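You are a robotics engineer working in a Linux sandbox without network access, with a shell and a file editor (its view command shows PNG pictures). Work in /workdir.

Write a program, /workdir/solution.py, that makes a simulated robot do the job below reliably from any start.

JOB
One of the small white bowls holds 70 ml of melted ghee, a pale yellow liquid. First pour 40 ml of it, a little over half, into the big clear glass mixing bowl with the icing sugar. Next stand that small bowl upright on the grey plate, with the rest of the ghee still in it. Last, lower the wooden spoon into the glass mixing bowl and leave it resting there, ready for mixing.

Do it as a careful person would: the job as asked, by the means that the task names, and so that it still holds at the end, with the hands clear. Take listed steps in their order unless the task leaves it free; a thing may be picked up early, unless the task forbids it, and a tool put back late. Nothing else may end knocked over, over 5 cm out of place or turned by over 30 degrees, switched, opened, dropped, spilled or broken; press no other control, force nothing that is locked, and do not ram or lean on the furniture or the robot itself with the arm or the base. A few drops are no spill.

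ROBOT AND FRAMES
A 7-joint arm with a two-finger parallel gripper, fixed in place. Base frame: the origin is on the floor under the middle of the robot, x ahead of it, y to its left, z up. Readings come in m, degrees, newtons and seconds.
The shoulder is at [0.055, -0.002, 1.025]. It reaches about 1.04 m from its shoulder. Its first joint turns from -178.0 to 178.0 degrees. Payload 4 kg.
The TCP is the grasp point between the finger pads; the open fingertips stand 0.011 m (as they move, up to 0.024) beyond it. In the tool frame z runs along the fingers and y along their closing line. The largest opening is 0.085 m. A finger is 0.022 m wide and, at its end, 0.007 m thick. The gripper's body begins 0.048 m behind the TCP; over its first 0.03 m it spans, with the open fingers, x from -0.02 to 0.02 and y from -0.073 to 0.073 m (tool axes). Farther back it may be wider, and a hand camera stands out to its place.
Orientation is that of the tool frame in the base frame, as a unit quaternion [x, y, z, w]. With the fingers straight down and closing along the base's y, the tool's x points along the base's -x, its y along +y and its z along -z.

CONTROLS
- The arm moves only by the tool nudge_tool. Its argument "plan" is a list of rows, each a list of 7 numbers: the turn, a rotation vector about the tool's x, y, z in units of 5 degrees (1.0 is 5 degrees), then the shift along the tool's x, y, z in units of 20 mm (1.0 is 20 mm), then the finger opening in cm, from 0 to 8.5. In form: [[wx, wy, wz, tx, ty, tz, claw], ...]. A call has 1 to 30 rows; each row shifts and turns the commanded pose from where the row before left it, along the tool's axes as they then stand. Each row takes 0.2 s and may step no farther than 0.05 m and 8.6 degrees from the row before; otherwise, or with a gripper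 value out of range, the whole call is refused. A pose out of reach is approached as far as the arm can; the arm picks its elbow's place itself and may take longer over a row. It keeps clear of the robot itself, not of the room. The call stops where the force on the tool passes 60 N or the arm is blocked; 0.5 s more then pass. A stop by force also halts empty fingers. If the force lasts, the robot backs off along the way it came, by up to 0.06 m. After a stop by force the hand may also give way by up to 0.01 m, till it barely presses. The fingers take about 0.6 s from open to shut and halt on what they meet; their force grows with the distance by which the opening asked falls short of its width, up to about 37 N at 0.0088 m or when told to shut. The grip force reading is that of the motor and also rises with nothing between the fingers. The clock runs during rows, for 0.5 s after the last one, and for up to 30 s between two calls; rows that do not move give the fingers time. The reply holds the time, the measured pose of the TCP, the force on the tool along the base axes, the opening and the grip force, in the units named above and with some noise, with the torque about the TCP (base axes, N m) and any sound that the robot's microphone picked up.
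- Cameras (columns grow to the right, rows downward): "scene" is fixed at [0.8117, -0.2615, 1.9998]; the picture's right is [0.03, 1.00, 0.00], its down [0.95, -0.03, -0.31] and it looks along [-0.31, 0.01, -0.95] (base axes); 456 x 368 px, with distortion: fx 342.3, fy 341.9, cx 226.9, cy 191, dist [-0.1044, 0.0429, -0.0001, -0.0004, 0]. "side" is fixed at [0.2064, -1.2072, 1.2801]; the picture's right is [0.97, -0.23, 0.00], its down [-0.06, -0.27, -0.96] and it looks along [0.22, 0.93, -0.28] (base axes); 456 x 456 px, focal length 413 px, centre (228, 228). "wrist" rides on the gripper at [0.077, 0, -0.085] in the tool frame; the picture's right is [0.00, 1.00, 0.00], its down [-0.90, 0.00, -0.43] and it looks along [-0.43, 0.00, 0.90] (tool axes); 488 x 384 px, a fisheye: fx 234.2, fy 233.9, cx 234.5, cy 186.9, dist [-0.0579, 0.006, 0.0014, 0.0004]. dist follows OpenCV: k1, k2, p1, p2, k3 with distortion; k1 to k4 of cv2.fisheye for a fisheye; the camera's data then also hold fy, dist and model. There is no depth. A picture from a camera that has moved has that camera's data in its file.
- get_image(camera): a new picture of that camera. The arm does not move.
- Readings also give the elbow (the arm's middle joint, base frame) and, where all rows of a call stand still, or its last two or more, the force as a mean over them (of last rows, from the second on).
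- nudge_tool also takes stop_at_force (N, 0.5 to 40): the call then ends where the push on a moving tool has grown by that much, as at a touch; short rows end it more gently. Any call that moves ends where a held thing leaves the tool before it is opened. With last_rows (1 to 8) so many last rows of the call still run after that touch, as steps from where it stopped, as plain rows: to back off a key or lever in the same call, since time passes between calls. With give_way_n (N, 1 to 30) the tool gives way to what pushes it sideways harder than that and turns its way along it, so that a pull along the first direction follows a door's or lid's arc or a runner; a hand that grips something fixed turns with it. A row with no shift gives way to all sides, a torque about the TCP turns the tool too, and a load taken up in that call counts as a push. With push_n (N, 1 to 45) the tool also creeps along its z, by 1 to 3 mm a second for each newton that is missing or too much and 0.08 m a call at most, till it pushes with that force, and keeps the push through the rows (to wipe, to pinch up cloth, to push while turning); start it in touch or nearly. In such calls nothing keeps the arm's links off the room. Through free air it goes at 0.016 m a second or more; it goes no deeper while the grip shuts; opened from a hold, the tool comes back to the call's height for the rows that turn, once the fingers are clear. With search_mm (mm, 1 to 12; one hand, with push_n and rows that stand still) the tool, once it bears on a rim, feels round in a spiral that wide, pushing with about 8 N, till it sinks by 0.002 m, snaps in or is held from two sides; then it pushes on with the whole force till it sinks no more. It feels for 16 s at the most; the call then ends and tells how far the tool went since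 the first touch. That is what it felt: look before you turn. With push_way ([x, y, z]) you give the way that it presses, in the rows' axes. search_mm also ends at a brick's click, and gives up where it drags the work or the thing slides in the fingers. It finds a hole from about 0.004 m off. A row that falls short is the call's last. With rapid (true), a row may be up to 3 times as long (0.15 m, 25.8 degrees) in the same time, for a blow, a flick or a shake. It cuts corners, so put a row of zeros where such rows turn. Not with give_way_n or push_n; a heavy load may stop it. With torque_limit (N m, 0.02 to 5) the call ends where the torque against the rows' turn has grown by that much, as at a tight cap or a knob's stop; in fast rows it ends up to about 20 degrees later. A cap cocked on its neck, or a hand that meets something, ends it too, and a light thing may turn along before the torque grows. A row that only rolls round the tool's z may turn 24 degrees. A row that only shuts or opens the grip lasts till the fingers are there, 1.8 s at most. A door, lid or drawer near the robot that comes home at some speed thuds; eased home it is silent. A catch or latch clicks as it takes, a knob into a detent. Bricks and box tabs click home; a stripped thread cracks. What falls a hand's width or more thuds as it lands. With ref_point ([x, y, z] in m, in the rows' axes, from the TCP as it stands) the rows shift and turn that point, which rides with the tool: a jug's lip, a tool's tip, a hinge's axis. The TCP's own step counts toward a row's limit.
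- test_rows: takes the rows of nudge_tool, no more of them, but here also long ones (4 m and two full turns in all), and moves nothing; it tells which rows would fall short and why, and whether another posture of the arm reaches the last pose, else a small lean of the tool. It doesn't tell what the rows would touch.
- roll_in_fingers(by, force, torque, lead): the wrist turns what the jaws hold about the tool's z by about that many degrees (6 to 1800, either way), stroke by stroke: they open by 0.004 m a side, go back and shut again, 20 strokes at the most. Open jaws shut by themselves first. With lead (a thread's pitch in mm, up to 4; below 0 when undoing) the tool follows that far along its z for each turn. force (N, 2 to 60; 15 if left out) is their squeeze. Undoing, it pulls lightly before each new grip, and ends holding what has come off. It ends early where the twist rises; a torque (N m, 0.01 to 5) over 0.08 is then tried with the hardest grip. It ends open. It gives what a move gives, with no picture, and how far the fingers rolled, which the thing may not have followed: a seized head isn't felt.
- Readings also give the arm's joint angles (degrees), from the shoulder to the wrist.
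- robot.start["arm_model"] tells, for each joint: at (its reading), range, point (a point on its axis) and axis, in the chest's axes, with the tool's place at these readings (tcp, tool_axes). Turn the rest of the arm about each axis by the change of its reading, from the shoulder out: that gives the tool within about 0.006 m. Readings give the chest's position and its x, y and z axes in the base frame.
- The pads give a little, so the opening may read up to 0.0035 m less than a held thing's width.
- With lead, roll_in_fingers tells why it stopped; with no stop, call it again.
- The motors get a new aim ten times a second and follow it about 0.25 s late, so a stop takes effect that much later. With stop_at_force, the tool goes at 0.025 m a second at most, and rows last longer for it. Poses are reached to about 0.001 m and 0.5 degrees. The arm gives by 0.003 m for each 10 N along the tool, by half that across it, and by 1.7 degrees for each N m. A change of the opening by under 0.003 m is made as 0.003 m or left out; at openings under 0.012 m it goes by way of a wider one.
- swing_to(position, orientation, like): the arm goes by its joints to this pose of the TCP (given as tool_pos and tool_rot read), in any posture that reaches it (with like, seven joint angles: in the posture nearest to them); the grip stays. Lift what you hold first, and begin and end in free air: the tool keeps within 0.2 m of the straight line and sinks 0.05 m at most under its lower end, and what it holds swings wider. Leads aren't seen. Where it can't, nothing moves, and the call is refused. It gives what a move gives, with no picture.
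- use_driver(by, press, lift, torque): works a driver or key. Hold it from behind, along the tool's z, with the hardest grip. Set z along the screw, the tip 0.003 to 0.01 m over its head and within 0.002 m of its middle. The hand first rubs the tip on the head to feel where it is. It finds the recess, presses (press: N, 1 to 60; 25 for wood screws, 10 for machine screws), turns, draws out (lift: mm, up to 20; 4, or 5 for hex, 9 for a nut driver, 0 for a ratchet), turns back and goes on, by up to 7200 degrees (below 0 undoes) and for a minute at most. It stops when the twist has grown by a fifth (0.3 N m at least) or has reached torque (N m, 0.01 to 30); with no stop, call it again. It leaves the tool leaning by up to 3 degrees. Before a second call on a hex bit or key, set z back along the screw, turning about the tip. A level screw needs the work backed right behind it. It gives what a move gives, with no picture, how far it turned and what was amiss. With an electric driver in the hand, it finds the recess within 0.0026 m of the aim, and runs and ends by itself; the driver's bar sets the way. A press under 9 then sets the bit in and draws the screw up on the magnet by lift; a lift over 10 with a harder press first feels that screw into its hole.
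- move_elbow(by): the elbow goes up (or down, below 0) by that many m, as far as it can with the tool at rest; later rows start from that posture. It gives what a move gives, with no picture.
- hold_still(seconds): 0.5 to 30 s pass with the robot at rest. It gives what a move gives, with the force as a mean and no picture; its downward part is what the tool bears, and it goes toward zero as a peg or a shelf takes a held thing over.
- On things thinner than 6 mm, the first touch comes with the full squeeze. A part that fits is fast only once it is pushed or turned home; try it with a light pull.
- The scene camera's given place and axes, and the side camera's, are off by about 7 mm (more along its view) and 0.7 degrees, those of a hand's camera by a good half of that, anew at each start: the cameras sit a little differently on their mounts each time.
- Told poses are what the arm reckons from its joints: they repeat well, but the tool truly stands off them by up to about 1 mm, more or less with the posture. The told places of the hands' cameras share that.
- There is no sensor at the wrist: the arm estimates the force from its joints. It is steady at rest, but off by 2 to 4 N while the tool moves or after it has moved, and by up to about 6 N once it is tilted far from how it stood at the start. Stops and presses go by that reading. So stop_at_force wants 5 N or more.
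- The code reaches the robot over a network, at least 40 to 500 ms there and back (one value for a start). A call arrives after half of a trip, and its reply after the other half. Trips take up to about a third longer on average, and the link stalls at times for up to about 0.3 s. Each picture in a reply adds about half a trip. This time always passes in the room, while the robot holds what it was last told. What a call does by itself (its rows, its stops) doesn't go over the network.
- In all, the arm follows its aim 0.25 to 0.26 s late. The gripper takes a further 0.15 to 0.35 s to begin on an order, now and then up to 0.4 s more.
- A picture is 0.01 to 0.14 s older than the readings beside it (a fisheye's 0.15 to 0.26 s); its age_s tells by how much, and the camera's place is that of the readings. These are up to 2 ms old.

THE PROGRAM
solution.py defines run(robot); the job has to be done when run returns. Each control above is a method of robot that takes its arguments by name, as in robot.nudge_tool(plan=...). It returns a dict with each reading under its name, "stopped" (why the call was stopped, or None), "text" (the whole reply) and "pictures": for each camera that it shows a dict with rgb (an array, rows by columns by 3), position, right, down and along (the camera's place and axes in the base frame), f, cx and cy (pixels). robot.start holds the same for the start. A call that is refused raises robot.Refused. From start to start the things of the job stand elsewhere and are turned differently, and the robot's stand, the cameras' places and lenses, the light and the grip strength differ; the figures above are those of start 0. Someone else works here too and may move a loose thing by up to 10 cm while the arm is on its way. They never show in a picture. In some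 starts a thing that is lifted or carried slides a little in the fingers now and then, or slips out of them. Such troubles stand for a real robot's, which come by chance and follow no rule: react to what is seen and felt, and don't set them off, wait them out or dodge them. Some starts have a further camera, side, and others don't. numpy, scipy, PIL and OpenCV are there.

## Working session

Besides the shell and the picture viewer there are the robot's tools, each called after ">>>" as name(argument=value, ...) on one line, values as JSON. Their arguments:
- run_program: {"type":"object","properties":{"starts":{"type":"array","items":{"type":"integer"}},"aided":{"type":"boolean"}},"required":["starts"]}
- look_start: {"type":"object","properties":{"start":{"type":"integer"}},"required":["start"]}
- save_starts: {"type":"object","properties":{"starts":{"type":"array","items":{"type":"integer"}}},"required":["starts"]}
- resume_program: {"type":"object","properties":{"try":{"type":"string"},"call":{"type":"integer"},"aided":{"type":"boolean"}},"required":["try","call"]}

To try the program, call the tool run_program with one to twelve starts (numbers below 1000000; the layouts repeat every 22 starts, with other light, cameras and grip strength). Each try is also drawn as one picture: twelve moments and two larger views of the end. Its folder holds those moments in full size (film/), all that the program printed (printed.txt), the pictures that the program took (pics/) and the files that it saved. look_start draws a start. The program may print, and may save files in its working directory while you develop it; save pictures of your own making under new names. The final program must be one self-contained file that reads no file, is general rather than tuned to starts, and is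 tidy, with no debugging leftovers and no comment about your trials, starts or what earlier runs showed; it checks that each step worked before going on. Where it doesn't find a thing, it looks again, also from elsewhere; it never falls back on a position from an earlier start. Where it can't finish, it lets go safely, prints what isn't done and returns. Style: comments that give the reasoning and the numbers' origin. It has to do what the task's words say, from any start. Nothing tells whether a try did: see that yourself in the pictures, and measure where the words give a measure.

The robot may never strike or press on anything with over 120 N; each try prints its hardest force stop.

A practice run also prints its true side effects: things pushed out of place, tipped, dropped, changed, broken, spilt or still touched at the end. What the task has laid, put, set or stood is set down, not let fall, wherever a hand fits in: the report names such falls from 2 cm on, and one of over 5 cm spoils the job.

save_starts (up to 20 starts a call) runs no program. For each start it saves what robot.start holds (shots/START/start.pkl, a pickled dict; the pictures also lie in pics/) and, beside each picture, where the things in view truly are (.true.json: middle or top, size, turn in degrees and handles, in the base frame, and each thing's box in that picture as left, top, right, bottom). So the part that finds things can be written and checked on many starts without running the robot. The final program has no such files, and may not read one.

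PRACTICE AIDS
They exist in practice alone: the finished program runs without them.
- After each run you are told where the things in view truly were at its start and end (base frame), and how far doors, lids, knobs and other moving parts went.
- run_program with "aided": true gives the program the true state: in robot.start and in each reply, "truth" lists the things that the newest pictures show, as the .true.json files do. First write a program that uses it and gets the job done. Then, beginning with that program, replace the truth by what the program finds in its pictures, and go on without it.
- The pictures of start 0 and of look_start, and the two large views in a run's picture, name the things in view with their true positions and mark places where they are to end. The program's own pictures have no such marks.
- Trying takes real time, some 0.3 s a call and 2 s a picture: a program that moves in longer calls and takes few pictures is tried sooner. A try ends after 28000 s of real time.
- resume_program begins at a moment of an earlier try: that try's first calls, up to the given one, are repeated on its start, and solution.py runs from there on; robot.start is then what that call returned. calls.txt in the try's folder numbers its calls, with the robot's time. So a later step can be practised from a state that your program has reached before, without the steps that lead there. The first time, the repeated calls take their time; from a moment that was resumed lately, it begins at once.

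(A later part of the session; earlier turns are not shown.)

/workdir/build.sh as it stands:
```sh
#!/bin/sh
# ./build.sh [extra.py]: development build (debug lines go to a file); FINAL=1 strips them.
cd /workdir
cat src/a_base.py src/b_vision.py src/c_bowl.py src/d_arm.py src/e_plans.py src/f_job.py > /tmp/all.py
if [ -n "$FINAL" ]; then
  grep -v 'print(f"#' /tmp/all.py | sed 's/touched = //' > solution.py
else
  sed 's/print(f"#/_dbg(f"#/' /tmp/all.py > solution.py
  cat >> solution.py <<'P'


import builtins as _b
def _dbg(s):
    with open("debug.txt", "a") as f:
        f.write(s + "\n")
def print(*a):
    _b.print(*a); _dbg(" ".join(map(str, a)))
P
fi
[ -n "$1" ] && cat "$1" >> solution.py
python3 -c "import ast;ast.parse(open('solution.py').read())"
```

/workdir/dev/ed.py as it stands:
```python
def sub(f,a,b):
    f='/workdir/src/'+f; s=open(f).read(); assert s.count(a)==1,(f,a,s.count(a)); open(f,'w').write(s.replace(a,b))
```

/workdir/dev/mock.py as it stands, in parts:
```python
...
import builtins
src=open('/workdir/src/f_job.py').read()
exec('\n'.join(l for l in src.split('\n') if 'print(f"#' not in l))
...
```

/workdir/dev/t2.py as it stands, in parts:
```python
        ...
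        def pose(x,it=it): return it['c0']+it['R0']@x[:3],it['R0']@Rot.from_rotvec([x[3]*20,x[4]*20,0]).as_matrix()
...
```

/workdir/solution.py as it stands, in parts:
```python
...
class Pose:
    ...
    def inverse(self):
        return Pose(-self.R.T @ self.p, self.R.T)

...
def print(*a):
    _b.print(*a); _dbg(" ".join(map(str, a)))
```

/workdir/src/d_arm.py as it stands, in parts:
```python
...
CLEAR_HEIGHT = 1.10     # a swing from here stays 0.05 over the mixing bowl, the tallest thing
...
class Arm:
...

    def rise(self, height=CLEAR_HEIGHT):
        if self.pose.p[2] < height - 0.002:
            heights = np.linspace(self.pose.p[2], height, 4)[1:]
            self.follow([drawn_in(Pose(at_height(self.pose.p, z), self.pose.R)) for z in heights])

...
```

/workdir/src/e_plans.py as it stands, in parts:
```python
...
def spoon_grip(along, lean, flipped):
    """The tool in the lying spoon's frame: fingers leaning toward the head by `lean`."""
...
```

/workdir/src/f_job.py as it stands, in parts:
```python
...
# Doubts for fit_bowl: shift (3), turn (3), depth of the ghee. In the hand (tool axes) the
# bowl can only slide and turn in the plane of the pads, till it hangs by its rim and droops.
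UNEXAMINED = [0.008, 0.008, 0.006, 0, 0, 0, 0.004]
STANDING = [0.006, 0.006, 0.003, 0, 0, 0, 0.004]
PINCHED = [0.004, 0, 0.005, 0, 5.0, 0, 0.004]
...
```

>>> run_program(starts=[121,122,123,124,126,127,128,129,130,131,140,143])

```text
start 121: the program ran to its end; ended at 171 s after 87 calls; force stops 0; side effects: none; picture: runs/026_start121/film.png
truly, at the start (base frame, m): small bowl middle [0.832, -0.128, 0.888], turned -177.0 degrees; mixing bowl middle [0.588, -0.431, 0.919], turned -92.0 degrees; side plate middle [0.351, -0.057, 0.87], turned 1.0 degrees; wooden spoon middle [0.318, -0.347, 0.868], turned 114.0 degrees
truly, at the end (base frame, m): small bowl middle [0.353, -0.055, 0.894], turned 139.0 degrees; mixing bowl middle [0.588, -0.431, 0.919], turned -91.0 degrees; side plate middle [0.351, -0.057, 0.87], turned 1.0 degrees; wooden spoon middle [0.619, -0.395, 0.944], turned -130.0 degrees; pinch bowl middle [0.613, -0.211, 0.881], turned -90.0 degrees; fluted ramekin middle [0.687, -0.18, 0.879], turned -90.0 degrees
truly, parts that move: kitchen scale tare button slides from 0 (shut) to 2 (open) mm: -0 at the start, -0 to -0 on the way, -0 at the end; utensil drawer slides from 0 (shut) to 340 (open) mm: 0 at the start, 0 to 0 on the way, 0 at the end
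Poured about 40 ml of ghee; 31 ml are left.
The small bowl stands on the plate.
The spoon rests in the mixing bowl.

start 122: the program ran to its end; ended at 193 s after 93 calls; force stops 0; side effects: none; picture: runs/026_start122/film.png
truly, at the start (base frame, m): small bowl middle [0.799, -0.175, 0.888], turned -169.0 degrees; mixing bowl middle [0.769, -0.524, 0.919], turned 87.0 degrees; side plate middle [0.265, -0.261, 0.87], turned 179.0 degrees; wooden spoon middle [0.279, -0.547, 0.868], turned 55.0 degrees; pinch bowl middle [0.613, -0.261, 0.881], turned -90.0 degrees; dish of chopped pistachios middle [0.55, -0.05, 0.875], turned -90.0 degrees; fluted ramekin middle [0.687, -0.23, 0.879], turned -90.0 degrees
truly, at the end (base frame, m): small bowl middle [0.269, -0.267, 0.894], turned 102.0 degrees; mixing bowl middle [0.769, -0.524, 0.919], turned 87.0 degrees; side plate middle [0.265, -0.261, 0.87], turned 179.0 degrees; wooden spoon middle [0.803, -0.489, 0.943], turned -130.0 degrees; place mat middle [0.71, -0.466, 0.861], its own corners [[0.47, -0.3, 0.862], [0.47, -0.632, 0.862], [0.95, -0.633, 0.862], [0.95, -0.3, 0.862]], 100% lying open; pinch bowl middle [0.613, -0.261, 0.881], turned -90.0 degrees; fluted ramekin middle [0.687, -0.23, 0.879], turned -90.0 degrees
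truly, parts that move: kitchen scale tare button slides from 0 (shut) to 2 (open) mm: -0 at the start, -0 to -0 on the way, -0 at the end; dial turns from 0 (shut) to 355 (open) degrees: 0 at the start, 0 to 0 on the way, 0 at the end
Poured about 41 ml of ghee; 29 ml are left.
The small bowl stands on the plate.
The spoon rests in the mixing bowl.

start 123: the program ran to its end; ended at 197 s after 95 calls; force stops 0; side effects: none; picture: runs/026_start123/film.png
truly, at the start (base frame, m): small bowl middle [0.845, -0.212, 0.888], turned 71.0 degrees; mixing bowl middle [0.731, -0.438, 0.919], turned 89.0 degrees; side plate middle [0.322, -0.351, 0.87], turned -24.0 degrees; wooden spoon middle [0.273, -0.686, 0.868], turned 90.0 degrees; dish of chopped pistachios middle [0.55, 0.0, 0.875], turned -90.0 degrees; pinch bowl middle [0.613, -0.211, 0.881], turned -90.0 degrees; pestle middle [0.53, 0.2, 0.879], turned -82.0 degrees; ramekin of semolina middle [0.67, 0.01, 0.883], turned -90.0 degrees
truly, at the end (base frame, m): small bowl middle [0.322, -0.348, 0.894], turned 25.0 degrees; mixing bowl middle [0.731, -0.438, 0.919], turned 89.0 degrees; side plate middle [0.322, -0.351, 0.87], turned -24.0 degrees; wooden spoon middle [0.765, -0.402, 0.942], turned -139.0 degrees; pinch bowl middle [0.613, -0.211, 0.881], turned -90.0 degrees; place mat middle [0.71, -0.416, 0.861], its own corners [[0.47, -0.249, 0.862], [0.47, -0.582, 0.862], [0.95, -0.583, 0.862], [0.95, -0.25, 0.862]], 100% lying open; fluted ramekin middle [0.687, -0.18, 0.879], turned -90.0 degrees
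truly, parts that move: kitchen scale tare button slides from 0 (shut) to 2 (open) mm: -0 at the start, -0 to -0 on the way, -0 at the end; dial turns from 0 (shut) to 355 (open) degrees: 0 at the start, 0 to 0 on the way, 0 at the end
Poured about 39 ml of ghee; 31 ml are left.
The small bowl stands on the plate.
The spoon rests in the mixing bowl.

start 124: the program ran to its end; ended at 165 s after 87 calls; force stops 0; side effects: none; picture: runs/026_start124/film.png
truly, at the start (base frame, m): small bowl middle [0.885, -0.112, 0.888], turned -96.0 degrees; mixing bowl middle [0.742, -0.423, 0.919], turned -180.0 degrees; side plate middle [0.385, -0.02, 0.87], turned 129.0 degrees; wooden spoon middle [0.376, -0.558, 0.868], turned 87.0 degrees
truly, at the end (base frame, m): small bowl middle [0.383, -0.02, 0.894], turned -136.0 degrees; mixing bowl middle [0.742, -0.423, 0.919], turned -180.0 degrees; side plate middle [0.385, -0.02, 0.87], turned 129.0 degrees; wooden spoon middle [0.76, -0.376, 0.942], turned -107.0 degrees; pinch bowl middle [0.663, -0.211, 0.881], turned -90.0 degrees; fluted ramekin middle [0.737, -0.18, 0.879], turned -90.0 degrees; place mat middle [0.76, -0.416, 0.861], its own corners [[0.52, -0.25, 0.862], [0.52, -0.582, 0.862], [1.0, -0.583, 0.862], [1.0, -0.25, 0.862]], 100% lying open
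truly, parts that move: kitchen scale tare button slides from 0 (shut) to 2 (open) mm: -0 at the start, -0 to -0 on the way, -0 at the end; utensil drawer slides from 0 (shut) to 340 (open) mm: 0 at the start, 0 to 0 on the way, 0 at the end; linen drawer slides from 0 (shut) to 340 (open) mm: 0 at the start, 0 to 0 on the way, 0 at the end
Poured about 41 ml of ghee; 30 ml are left.
The small bowl stands on the plate.
The spoon rests in the mixing bowl.

start 126: the program ran to its end; ended at 154 s after 88 calls; force stops 0; side effects: none; picture: runs/026_start126/film.png
truly, at the start (base frame, m): small bowl middle [0.78, -0.255, 0.888], turned -90.0 degrees; mixing bowl middle [0.639, -0.472, 0.919], turned 180.0 degrees; side plate middle [0.322, -0.219, 0.87], turned 153.0 degrees; wooden spoon middle [0.288, -0.651, 0.868], turned -116.0 degrees; dish of chopped pistachios middle [0.55, -0.05, 0.875], turned -90.0 degrees; pestle middle [0.53, 0.15, 0.879], turned -82.0 degrees; ramekin of semolina middle [0.67, -0.04, 0.883], turned -90.0 degrees; pinch bowl middle [0.613, -0.261, 0.881], turned -90.0 degrees
truly, at the end (base frame, m): small bowl middle [0.324, -0.221, 0.894], turned -145.0 degrees; mixing bowl middle [0.639, -0.473, 0.919], turned 180.0 degrees; side plate middle [0.322, -0.219, 0.87], turned 153.0 degrees; wooden spoon middle [0.601, -0.442, 0.943], turned -39.0 degrees; pinch bowl middle [0.613, -0.261, 0.881], turned -90.0 degrees; fluted ramekin middle [0.687, -0.23, 0.879], turned -90.0 degrees; place mat middle [0.71, -0.466, 0.861], its own corners [[0.47, -0.3, 0.862], [0.47, -0.632, 0.862], [0.95, -0.633, 0.862], [0.95, -0.3, 0.862]], 100% lying open
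truly, parts that move: kitchen scale tare button slides from 0 (shut) to 2 (open) mm: -0 at the start, -0 to -0 on the way, -0 at the end
Poured about 40 ml of ghee; 30 ml are left.
The small bowl stands on the plate.
The spoon rests in the mixing bowl.

start 127: the program ran to its end; ended at 206 s after 92 calls; force stops 0; side effects: none; picture: runs/026_start127/film.png
truly, at the start (base frame, m): small bowl middle [0.889, -0.254, 0.888], turned -8.0 degrees; mixing bowl middle [0.79, -0.483, 0.919], turned 80.0 degrees; side plate middle [0.358, -0.181, 0.87], turned 152.0 degrees; wooden spoon middle [0.345, -0.646, 0.868], turned 95.0 degrees
truly, at the end (base frame, m): small bowl middle [0.374, -0.176, 0.894], turned -71.0 degrees; mixing bowl middle [0.79, -0.483, 0.919], turned 80.0 degrees; side plate middle [0.358, -0.181, 0.87], turned 152.0 degrees; wooden spoon middle [0.828, -0.445, 0.941], turned -139.0 degrees; pinch bowl middle [0.663, -0.261, 0.881], turned -90.0 degrees; place mat middle [0.76, -0.466, 0.861], its own corners [[0.52, -0.3, 0.862], [0.52, -0.633, 0.862], [1.0, -0.633, 0.862], [1.0, -0.3, 0.862]], 100% lying open; fluted ramekin middle [0.737, -0.23, 0.879], turned -90.0 degrees
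truly, parts that move: kitchen scale tare button slides from 0 (shut) to 2 (open) mm: -0 at the start, -0 to -0 on the way, -0 at the end; dial turns from 0 (shut) to 355 (open) degrees: 0 at the start, 0 to 0 on the way, 0 at the end
Poured about 40 ml of ghee; 30 ml are left.
The small bowl stands on the plate.
The spoon rests in the mixing bowl.

start 128: the program ran to its end; ended at 162 s after 88 calls; force stops 0; side effects: none; picture: runs/026_start128/film.png
truly, at the start (base frame, m): small bowl middle [0.802, 0.327, 0.888], turned 179.0 degrees; mixing bowl middle [0.664, 0.066, 0.919], turned 98.0 degrees; side plate middle [0.288, 0.336, 0.87], turned -102.0 degrees; wooden spoon middle [0.299, 0.062, 0.868], turned 61.0 degrees; spatula middle [0.53, -0.185, 0.864], turned -8.0 degrees; place mat middle [0.66, 0.084, 0.861], its own corners [[0.42, 0.251, 0.862], [0.42, -0.082, 0.862], [0.9, -0.082, 0.862], [0.9, 0.251, 0.862]], 100% lying open; pinch bowl middle [0.563, 0.289, 0.881], turned -90.0 degrees
truly, at the end (base frame, m): small bowl middle [0.282, 0.339, 0.894], turned -159.0 degrees; mixing bowl middle [0.664, 0.066, 0.919], turned 98.0 degrees; side plate middle [0.288, 0.336, 0.87], turned -102.0 degrees; wooden spoon middle [0.645, 0.111, 0.943], turned -69.0 degrees; place mat middle [0.66, 0.084, 0.861], its own corners [[0.42, 0.251, 0.862], [0.42, -0.082, 0.862], [0.9, -0.082, 0.862], [0.9, 0.251, 0.862]], 100% lying open; pinch bowl middle [0.563, 0.289, 0.881], turned -90.0 degrees; spatula middle [0.53, -0.185, 0.864], turned -8.0 degrees
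truly, parts that move: kitchen scale tare button slides from 0 (shut) to 2 (open) mm: -0 at the start, -0 to -0 on the way, -0 at the end
Poured about 40 ml of ghee; 31 ml are left.
The small bowl stands on the plate.
The spoon rests in the mixing bowl.

start 129: the program ran to its end; ended at 162 s after 88 calls; force stops 0; side effects: none; picture: runs/026_start129/film.png
truly, at the start (base frame, m): small bowl middle [0.811, -0.118, 0.888], turned 108.0 degrees; mixing bowl middle [0.734, -0.459, 0.919], turned -17.0 degrees; side plate middle [0.298, -0.017, 0.87], turned 62.0 degrees; wooden spoon middle [0.298, -0.602, 0.868], turned -89.0 degrees
truly, at the end (base frame, m): small bowl middle [0.296, -0.022, 0.894], turned 48.0 degrees; mixing bowl middle [0.734, -0.459, 0.919], turned -17.0 degrees; side plate middle [0.298, -0.017, 0.87], turned 62.0 degrees; wooden spoon middle [0.703, -0.425, 0.944], turned -51.0 degrees; pinch bowl middle [0.613, -0.211, 0.881], turned -90.0 degrees; place mat middle [0.71, -0.416, 0.861], its own corners [[0.47, -0.249, 0.862], [0.47, -0.582, 0.862], [0.95, -0.583, 0.862], [0.95, -0.25, 0.862]], 100% lying open; fluted ramekin middle [0.687, -0.18, 0.879], turned -90.0 degrees
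truly, parts that move: kitchen scale tare button slides from 0 (shut) to 2 (open) mm: -0 at the start, -0 to -0 on the way, -0 at the end
Poured about 40 ml of ghee; 31 ml are left.
The small bowl stands on the plate.
The spoon rests in the mixing bowl.

start 130: the program ran to its end; ended at 163 s after 88 calls; force stops 0; side effects: none; picture: runs/026_start130/film.png
truly, at the start (base frame, m): small bowl middle [0.323, -0.774, 0.888], turned 125.0 degrees; mixing bowl middle [0.048, -0.802, 0.919], turned 169.0 degrees; side plate middle [0.393, -0.31, 0.87], turned -169.0 degrees; wooden spoon middle [0.112, -0.231, 0.868], turned -153.0 degrees; spatula middle [-0.185, -0.53, 0.864], turned -98.0 degrees; teaspoon middle [-0.245, -0.54, 0.867], turned -95.0 degrees
truly, at the end (base frame, m): small bowl middle [0.396, -0.308, 0.894], turned 151.0 degrees; mixing bowl middle [0.048, -0.802, 0.919], turned 169.0 degrees; side plate middle [0.393, -0.31, 0.87], turned -169.0 degrees; wooden spoon middle [0.051, -0.748, 0.942], turned -90.0 degrees; place mat middle [0.084, -0.66, 0.861], its own corners [[0.251, -0.42, 0.862], [-0.082, -0.42, 0.862], [-0.082, -0.9, 0.862], [0.251, -0.9, 0.862]], 100% lying open; pinch bowl middle [0.289, -0.563, 0.881], turned -180.0 degrees; fluted ramekin middle [0.32, -0.637, 0.879], turned 180.0 degrees; spatula middle [-0.185, -0.53, 0.864], turned -98.0 degrees
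truly, parts that move: kitchen scale tare button slides from 0 (shut) to 2 (open) mm: -0 at the start, -0 to -0 on the way, -0 at the end; dial turns from 0 (shut) to 355 (open) degrees: 0 at the start, 0 to 0 on the way, 0 at the end
Poured about 41 ml of ghee; 30 ml are left.
The small bowl stands on the plate.
The spoon rests in the mixing bowl.

start 131: the program ran to its end; ended at 199 s after 123 calls; force stops 0; side effects: none; picture: runs/026_start131/film.png
truly, at the start (base frame, m): small bowl middle [0.793, -0.17, 0.888], turned -9.0 degrees; mixing bowl middle [0.652, -0.483, 0.919], turned -177.0 degrees; side plate middle [0.271, -0.018, 0.87], turned -82.0 degrees; wooden spoon middle [0.304, -0.557, 0.868], turned -134.0 degrees
truly, at the end (base frame, m): small bowl middle [0.277, -0.016, 0.894], turned -71.0 degrees; mixing bowl middle [0.653, -0.484, 0.919], turned -177.0 degrees; side plate middle [0.271, -0.018, 0.87], turned -82.0 degrees; wooden spoon middle [0.619, -0.452, 0.943], turned -39.0 degrees; pinch bowl middle [0.613, -0.211, 0.881], turned -90.0 degrees; place mat middle [0.71, -0.416, 0.861], its own corners [[0.47, -0.25, 0.862], [0.47, -0.583, 0.862], [0.95, -0.583, 0.862], [0.95, -0.25, 0.862]], 100% lying open; fluted ramekin middle [0.687, -0.18, 0.879], turned -90.0 degrees
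truly, parts that move: kitchen scale tare button slides from 0 (shut) to 2 (open) mm: -0 at the start, -0 to -0 on the way, -0 at the end
Poured about 38 ml of ghee; 32 ml are left.
Could not yet stand the small bowl on the plate: the bowl has slid too far for the way to the plate.
The small bowl stands on the plate.
The spoon rests in the mixing bowl.

start 140: the program ran to its end; ended at 184 s after 87 calls; force stops 0; side effects: none; picture: runs/026_start140/film.png
truly, at the start (base frame, m): small bowl middle [0.23, 0.892, 0.888], turned 15.0 degrees; mixing bowl middle [0.45, 0.7, 0.919], turned 0.0 degrees; side plate middle [0.16, 0.339, 0.87], turned 118.0 degrees; wooden spoon middle [0.646, 0.29, 0.868], turned -171.0 degrees; pestle middle [-0.15, 0.58, 0.879], turned 8.0 degrees; dish of chopped pistachios middle [0.05, 0.6, 0.875], turned 0.0 degrees
truly, at the end (base frame, m): small bowl middle [0.151, 0.348, 0.894], turned 76.0 degrees; mixing bowl middle [0.45, 0.7, 0.919], turned 0.0 degrees; side plate middle [0.16, 0.339, 0.87], turned 118.0 degrees; wooden spoon middle [0.407, 0.712, 0.944], turned -16.0 degrees; pinch bowl middle [0.261, 0.663, 0.881], turned 0.0 degrees; fluted ramekin middle [0.23, 0.737, 0.879], turned 0.0 degrees; place mat middle [0.466, 0.76, 0.861], its own corners [[0.299, 0.52, 0.862], [0.632, 0.52, 0.862], [0.632, 1.0, 0.862], [0.299, 1.0, 0.862]], 100% lying open
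truly, parts that move: kitchen scale tare button slides from 0 (shut) to 2 (open) mm: -0 at the start, -0 to -0 on the way, -0 at the end; utensil drawer slides from 0 (shut) to 340 (open) mm: 0 at the start, 0 to 0 on the way, 0 at the end
Poured about 39 ml of ghee; 32 ml are left.
The small bowl stands on the plate.
The spoon rests in the mixing bowl.

start 143: the program ran to its end; ended at 164 s after 88 calls; force stops 0; side effects: none; picture: runs/026_start143/film.png
truly, at the start (base frame, m): small bowl middle [0.832, -0.128, 0.888], turned -177.0 degrees; mixing bowl middle [0.588, -0.431, 0.919], turned -92.0 degrees; side plate middle [0.351, -0.057, 0.87], turned 1.0 degrees; wooden spoon middle [0.318, -0.347, 0.868], turned 114.0 degrees; dish of chopped pistachios middle [0.55, 0.0, 0.875], turned -90.0 degrees; pestle middle [0.53, 0.2, 0.879], turned -82.0 degrees; ramekin of semolina middle [0.67, 0.01, 0.883], turned -90.0 degrees; pinch bowl middle [0.613, -0.211, 0.881], turned -90.0 degrees
truly, at the end (base frame, m): small bowl middle [0.35, -0.055, 0.894], turned 132.0 degrees; mixing bowl middle [0.588, -0.431, 0.919], turned -91.0 degrees; side plate middle [0.351, -0.057, 0.87], turned 1.0 degrees; wooden spoon middle [0.597, -0.381, 0.945], turned -100.0 degrees; pinch bowl middle [0.613, -0.211, 0.881], turned -90.0 degrees; fluted ramekin middle [0.687, -0.18, 0.879], turned -90.0 degrees
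truly, parts that move: kitchen scale tare button slides from 0 (shut) to 2 (open) mm: -0 at the start, -0 to -0 on the way, -0 at the end; utensil drawer slides from 0 (shut) to 340 (open) mm: 0 at the start, 0 to 0 on the way, 0 at the end
Poured about 41 ml of ghee; 29 ml are left.
The small bowl stands on the plate.
The spoon rests in the mixing bowl.
```

```bash
cd /workdir; for s in 127 140; do grep -h "plate\|set down\|standing\|examine" runs/026_start$s/debug.txt; echo; done; ls runs/026_start127/pics/*wrist.png | tr '\n' ' '
```

```text
#spot plate 1.00 [ 358. -180.]
#spot plate 0.96 [ 366. -176.]
#examine shift [1.48054149 1.98241719 8.93188473] ml [np.float64(67.63541303338154), np.float64(71.93691028610513)]
#examine shift [1.37049921 3.49933398 8.72573918] ml [np.float64(69.06890646428562), np.float64(71.88206872524952)]
#standing 1.00 ml 67.2 [ 2.3 -2.5 -5.5]
#standing 0.92 ml 67.2 [ 1.6 -2.  -4.6]
#spot plate 0.75 [ 370. -176.]
#set down True gap -4.8
#spot plate 0.97 [ 362. -184.]
#standing 0.95 ml 28.6 [ 4.   0.5 -1.8]
#spot plate 1.00 [ 358. -184.]
The small bowl stands on the plate.

#spot plate 0.68 [154. 352.]
#spot plate 0.88 [162. 344.]
#examine shift [-2.37254164  3.10415153  5.7071897 ] ml [np.float64(69.62021595154617), np.float64(71.87615347896597)]
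#standing 0.96 ml 67.8 [ 1.4  2.1 -4.4]
#standing 0.92 ml 69.2 [-1.   1.2 -1.6]
#spot plate 0.97 [154. 348.]
#set down True gap -1.5
#spot plate 0.96 [158. 344.]
#standing 0.83 ml 31.5 [-1.8  0.   0.7]
#spot plate 1.00 [158. 340.]
The small bowl stands on the plate.

runs/026_start127/pics/000_wrist.png runs/026_start127/pics/003_wrist.png runs/026_start127/pics/005_wrist.png runs/026_start127/pics/008_wrist.png runs/026_start127/pics/010_wrist.png runs/026_start127/pics/013_wrist.png runs/026_start127/pics/015_wrist.png runs/026_start127/pics/018_wrist.png runs/026_start127/pics/020_wrist.png runs/026_start127/pics/023_wrist.png runs/026_start127/pics/026_wrist.png runs/026_start127/pics/029_wrist.png runs/026_start127/pics/031_wrist.png runs/026_start127/pics/034_wrist.png runs/026_start127/pics/037_wrist.png runs/026_start127/pics/048_wrist.png runs/026_start127/pics/051_wrist.png runs/026_start127/pics/061_wrist.png runs/026_start127/pics/065_wrist.png runs/026_start127/pics/067_wrist.png runs/026_start127/pics/070_wrist.png runs/026_start127/pics/072_wrist.png runs/026_start127/pics/076_wrist.png runs/026_start127/pics/080_wrist.png runs/026_start127/pics/084_wrist.png runs/026_start127/pics/088_wrist.png runs/026_start127/pics/094_wrist.png runs/026_start127/pics/097_wrist.png runs/026_start127/pics/108_wrist.png runs/026_start127/pics/117_wrist.png 
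```

```bash
cd /workdir; FINAL=1 ./build.sh; wc -l solution.py; awk 'length>119' solution.py; grep -n -i "debug\|trial\|\brun\b\|start [0-9]\|open(\|truth\|print(" solution.py; python3 - <<'EOF'
import ast,collections,re
s=open('/workdir/solution.py').read(); t=ast.parse(s)
words=collections.Counter(re.findall(r'[A-Za-z_]\w*',s))
for n in ast.walk(t):
    if isinstance(n,(ast.FunctionDef,ast.ClassDef)) and words[n.name]<2: print('unused',n.name)
    if isinstance(n,ast.Name) and isinstance(n.ctx,ast.Store) and words[n.id]<2: print('unused',n.id)
for f in ast.walk(t):
    if isinstance(f,ast.FunctionDef):
        st={n.id for n in ast.walk(f) if isinstance(n,ast.Name) and isinstance(n.ctx,ast.Store)}|{a.arg for a in f.args.args}
        ld={n.id for n in ast.walk(f) if isinstance(n,ast.Name) and isinstance(n.ctx,ast.Load)}
        if st-ld-{'_','self'}: print(f.name,st-ld-{'_','self'})
EOF
sed -n '/plans for the spoon/,/the job$/p' solution.py; grep -n -B3 -A2 "^BowlFit" solution.py
```

```text
1376 solution.py
448:    def in_the_open(self, v):
525:        v = settled(v, model.shore, model.in_the_open(v[None])[0], blue, is_depth, reach, 0.6)
1168:        """Briskly to just short of the brink, slowly on to the tilt, and back once it has run."""
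1183:                raise Trouble("the ghee does not run as it should")
1196:        print(f"Poured about {TO_POUR - self.excess():.0f} ml of ghee; {self.ml:.0f} ml are left.")
1238:        print("The small bowl stands on the plate.")
1334:        print("The spoon rests in the mixing bowl.")
1360:def run(robot):
1374:            print(f"Could not yet {steps[0][0]}: {trouble}.")
1376:        print(f"Not done: {task}.")
unused __matmul__
unused __add__
# ---------------------------------------------------------------- plans for the spoon

SPOON_OPENING = 0.035
SPOON_CARRY_HEIGHT = 1.05       # of its lowest point: the head may droop by 0.07 over the mixing bowl
SPOON_ENTRY_HEIGHT = 1.00       # likewise, for the last look before it goes in
# At rest in the mixing bowl the head lies on the glass and the handle on the rim: the spoon
# then slopes by 29 degrees, with its middle 0.052 off the bowl's axis. Let go steeper, it slides.
REST_SLOPE, REST_OFFSET, REST_HEIGHT = 29.0, 0.052, 0.940
Rest = namedtuple("Rest", "awkward side roll")
# `tool`: in the lying spoon's frame. `held`: the spoon in the tool frame, once the jaws are shut.
Grip = namedtuple("Grip", "awkward tool held opening")
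SPOON_ENDS = np.array([[-SPOON_HALF, 0, 0], [SPOON_HALF, 0, 0]])
# Outermost points of the hand camera, of the box opposite it and of the wrist (tool frame).
HAND_BULK = np.array([[x, y, z] for x, ys, zs in ((0.098, (-0.02, 0.02), (-0.077, -0.107)),
                                                  (-0.054, (-0.025, 0.025), (-0.077, -0.112)),
                                                  (0.0, (-0.04, 0.04), (-0.12, -0.16)))
                      for y in ys for z in zs])


def spoon_grip(along, lean, flipped):
    """The tool in the lying spoon's frame: fingers leaning toward the head by `lean`."""
    z = turn(Y, -lean) @ -UP
    lean = np.radians(lean)
    corner = FINGERTIP * np.cos(lean) + FINGER_HALF_WIDTH * abs(np.sin(lean))
    # The handle is so low that the fingertips must graze the worktop to get round it. Aimed
    # 0.0015 into it, they press with about 3 N. The handle runs through their last 0.008.
    place = at_height(along * X - 0.016 * z, corner - 0.0015 - SPOON_HANDLE_RADIUS)
    return Pose(place, axes_from(z, -X if flipped else X))


def resting(mixing, side, roll):
    """The spoon at rest, its handle `side` degrees round from pointing away from the robot."""
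    toward_handle = bearing(outward(mixing.p)) + side
    return Pose(at_height(mixing.p + REST_OFFSET * heading(toward_handle), REST_HEIGHT),
                turn(UP, toward_handle + 180) @ turn(Y, REST_SLOPE) @ turn(X, roll))


def spoon_aloft(tool, held, height):
    """The tool raised till the spoon's lowest point is at this height, and within reach."""
    return drawn_in(tool + UP * (height - (tool @ held).points(SPOON_ENDS)[:, 2].min()))


def hand_and_glass(tool, mixing):
    """For each outer point of the hand: its height, and how far it is outside the mixing bowl's glass."""
    points = tool.points(np.vstack([HAND_BULK, *hand_parts(SPOON_OPENING)[::2]]))
    wall = np.interp(points[:, 2], MIXING_WALL[1:, 1], MIXING_WALL[1:, 0])
    return points[:, 2], np.linalg.norm(points[:, :2] - mixing.p[:2], axis=1) - wall


def plan_rest(held, mixing):
    """The easiest way to lay the spoon in with this grip, or None.

    The handle sticks out by 0.045, so it is kept from pointing at the wall behind the bowl.
    """
    ways = itertools.product(range(60, 301, 15), range(-40, 41, 10))
    for rest in sorted(Rest((roll / 20) ** 2 + ((side - 180) / 90) ** 4, side, roll) for side, roll in ways):
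        tool = resting(mixing, rest.side, rest.roll) @ held.inverse()
        entry = spoon_aloft(tool, held, SPOON_ENTRY_HEIGHT)
        if not reachable(tool, tool + UP * 0.03, entry, spoon_aloft(tool, held, SPOON_CARRY_HEIGHT)):
            continue
        # The hand keeps 0.01 off the glass and over the sugar, which is 0.925 high.
        height, outside = hand_and_glass(tool, mixing)
        clear = (height > MIXING_RIM + 0.01) | (outside < -0.01) & (height > 0.935)
        if apart(entry.p, tool.p) < 0.07 and clear.all():
            return rest
    return None


def spoon_grips(spoon, mixing, skew):
    """The grips that reach the lying spoon, the easiest first.

    Easiest is a slight pen grip near the middle, with the camera on the side of the head.
    With a `skew` the jaws stand aslant to the handle, and turn it as they shut.
    """
    grips = itertools.product(np.arange(-0.075, 0.041, 0.02), range(-45, 46, 5), (False, True))
    for awkward, along, *rest in sorted((((along + 0.035) / 0.04) ** 2 + ((lean - 10) / 25) ** 2 + 3 * flipped,
                                         along, lean, flipped) for along, lean, flipped in grips):
        held = spoon_grip(along, *rest).inverse()
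        turned = Pose(along * X, turn(UP, skew)) @ Pose(-along * X)
        tool = spoon @ turned @ held.inverse()
        height, outside = hand_and_glass(tool, mixing)
        if (reachable(tool, tool + UP * 0.07, overhead(tool), spoon_aloft(tool, held, SPOON_CARRY_HEIGHT))
                and tool.points(HAND_BULK)[:, 2].min() > COUNTER + 0.04
                and np.all((height > MIXING_RIM + 0.01) | (outside > 0.04))):
            # Aslant, the handle takes up 0.0005 more of the opening for each degree.
            yield Grip(awkward, spoon.inverse() @ tool, held, SPOON_OPENING + 0.0005 * abs(skew))


def plan_spoon_grip(spoon, mixing):
    """The grip that best serves both to take the spoon and to lay it in; else any that takes it.

    A spoon that lies far out and crosswise is only reached with a skew.
    """
    least, best = np.inf, None
    farther = mixing + 0.008 * outward(mixing.p)        # two sightings may differ by that
    for skew in (0, 12, -12, 24, -24, 36, -36):
        for grip in spoon_grips(spoon, mixing, skew):
            if grip.awkward >= least:
                break
            rest = plan_rest(grip.held, farther)
            awkward = grip.awkward + (rest.awkward if rest else 100)
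            if awkward < least:
                least, best = awkward, grip
        if best:
            return best
    raise Trouble("the spoon is out of reach")


# ---------------------------------------------------------------- the job
413-SPOON = Thing("wooden spoon", find_spoon, 0.42)
414-
415-
416:BowlFit = namedtuple("BowlFit", "pose depth score")
417-
418-
```

```bash
cd /workdir/dev; cat > e5.py <<'EOF'
from ed import *
sub('e_plans.py','''    grips = itertools.product(np.arange(-0.075, 0.041, 0.02), range(-45, 46, 5), (False, True))
    for awkward, along, *rest in sorted((((along + 0.035) / 0.04) ** 2 + ((lean - 10) / 25) ** 2 + 3 * flipped,
                                         along, lean, flipped) for along, lean, flipped in grips):
        held = spoon_grip(along, *rest).inverse()
''','''    ways = itertools.product(np.arange(-0.075, 0.041, 0.02), range(-45, 46, 5), (False, True))
    rated = [(((along + 0.035) / 0.04) ** 2 + ((lean - 10) / 25) ** 2 + 3 * flipped, along, lean, flipped)
             for along, lean, flipped in ways]
    for awkward, along, lean, flipped in sorted(rated):
        held = spoon_grip(along, lean, flipped).inverse()
''')
sub('c_bowl.py','''BowlFit = namedtuple''','''# ---------------------------------------------------------------- the small bowl from close by

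BowlFit = namedtuple''')
sub('d_arm.py','''    def rise(self, height=CLEAR_HEIGHT):
        if self.pose.p[2] < height - 0.002:
            heights = np.linspace(self.pose.p[2], height, 4)[1:]
''','''    def rise(self):
        if self.pose.p[2] < CLEAR_HEIGHT - 0.002:
            heights = np.linspace(self.pose.p[2], CLEAR_HEIGHT, 4)[1:]
''')
sub('f_job.py','''bowl can only slide and turn in the plane of the pads, till it hangs by its rim and droops.
''','''bowl can only slide and turn in the plane of the pads, till it hangs by its rim and droops.
# Before the bowl is examined, the error of the hand camera's place adds to the doubt.
''')
EOF
python3 e5.py; cd ..; grep -n "rise(" src/*.py; FINAL=1 ./build.sh; awk 'length>119' solution.py; cd dev; python3 mock.py 0 2 0.0 0; cd ..; cp solution.py /workdir/dev/final_A.py
```

```text
src/d_arm.py:158:    def rise(self):
src/d_arm.py:165:        self.rise()
src/f_job.py:429:        self.arm.rise()
```

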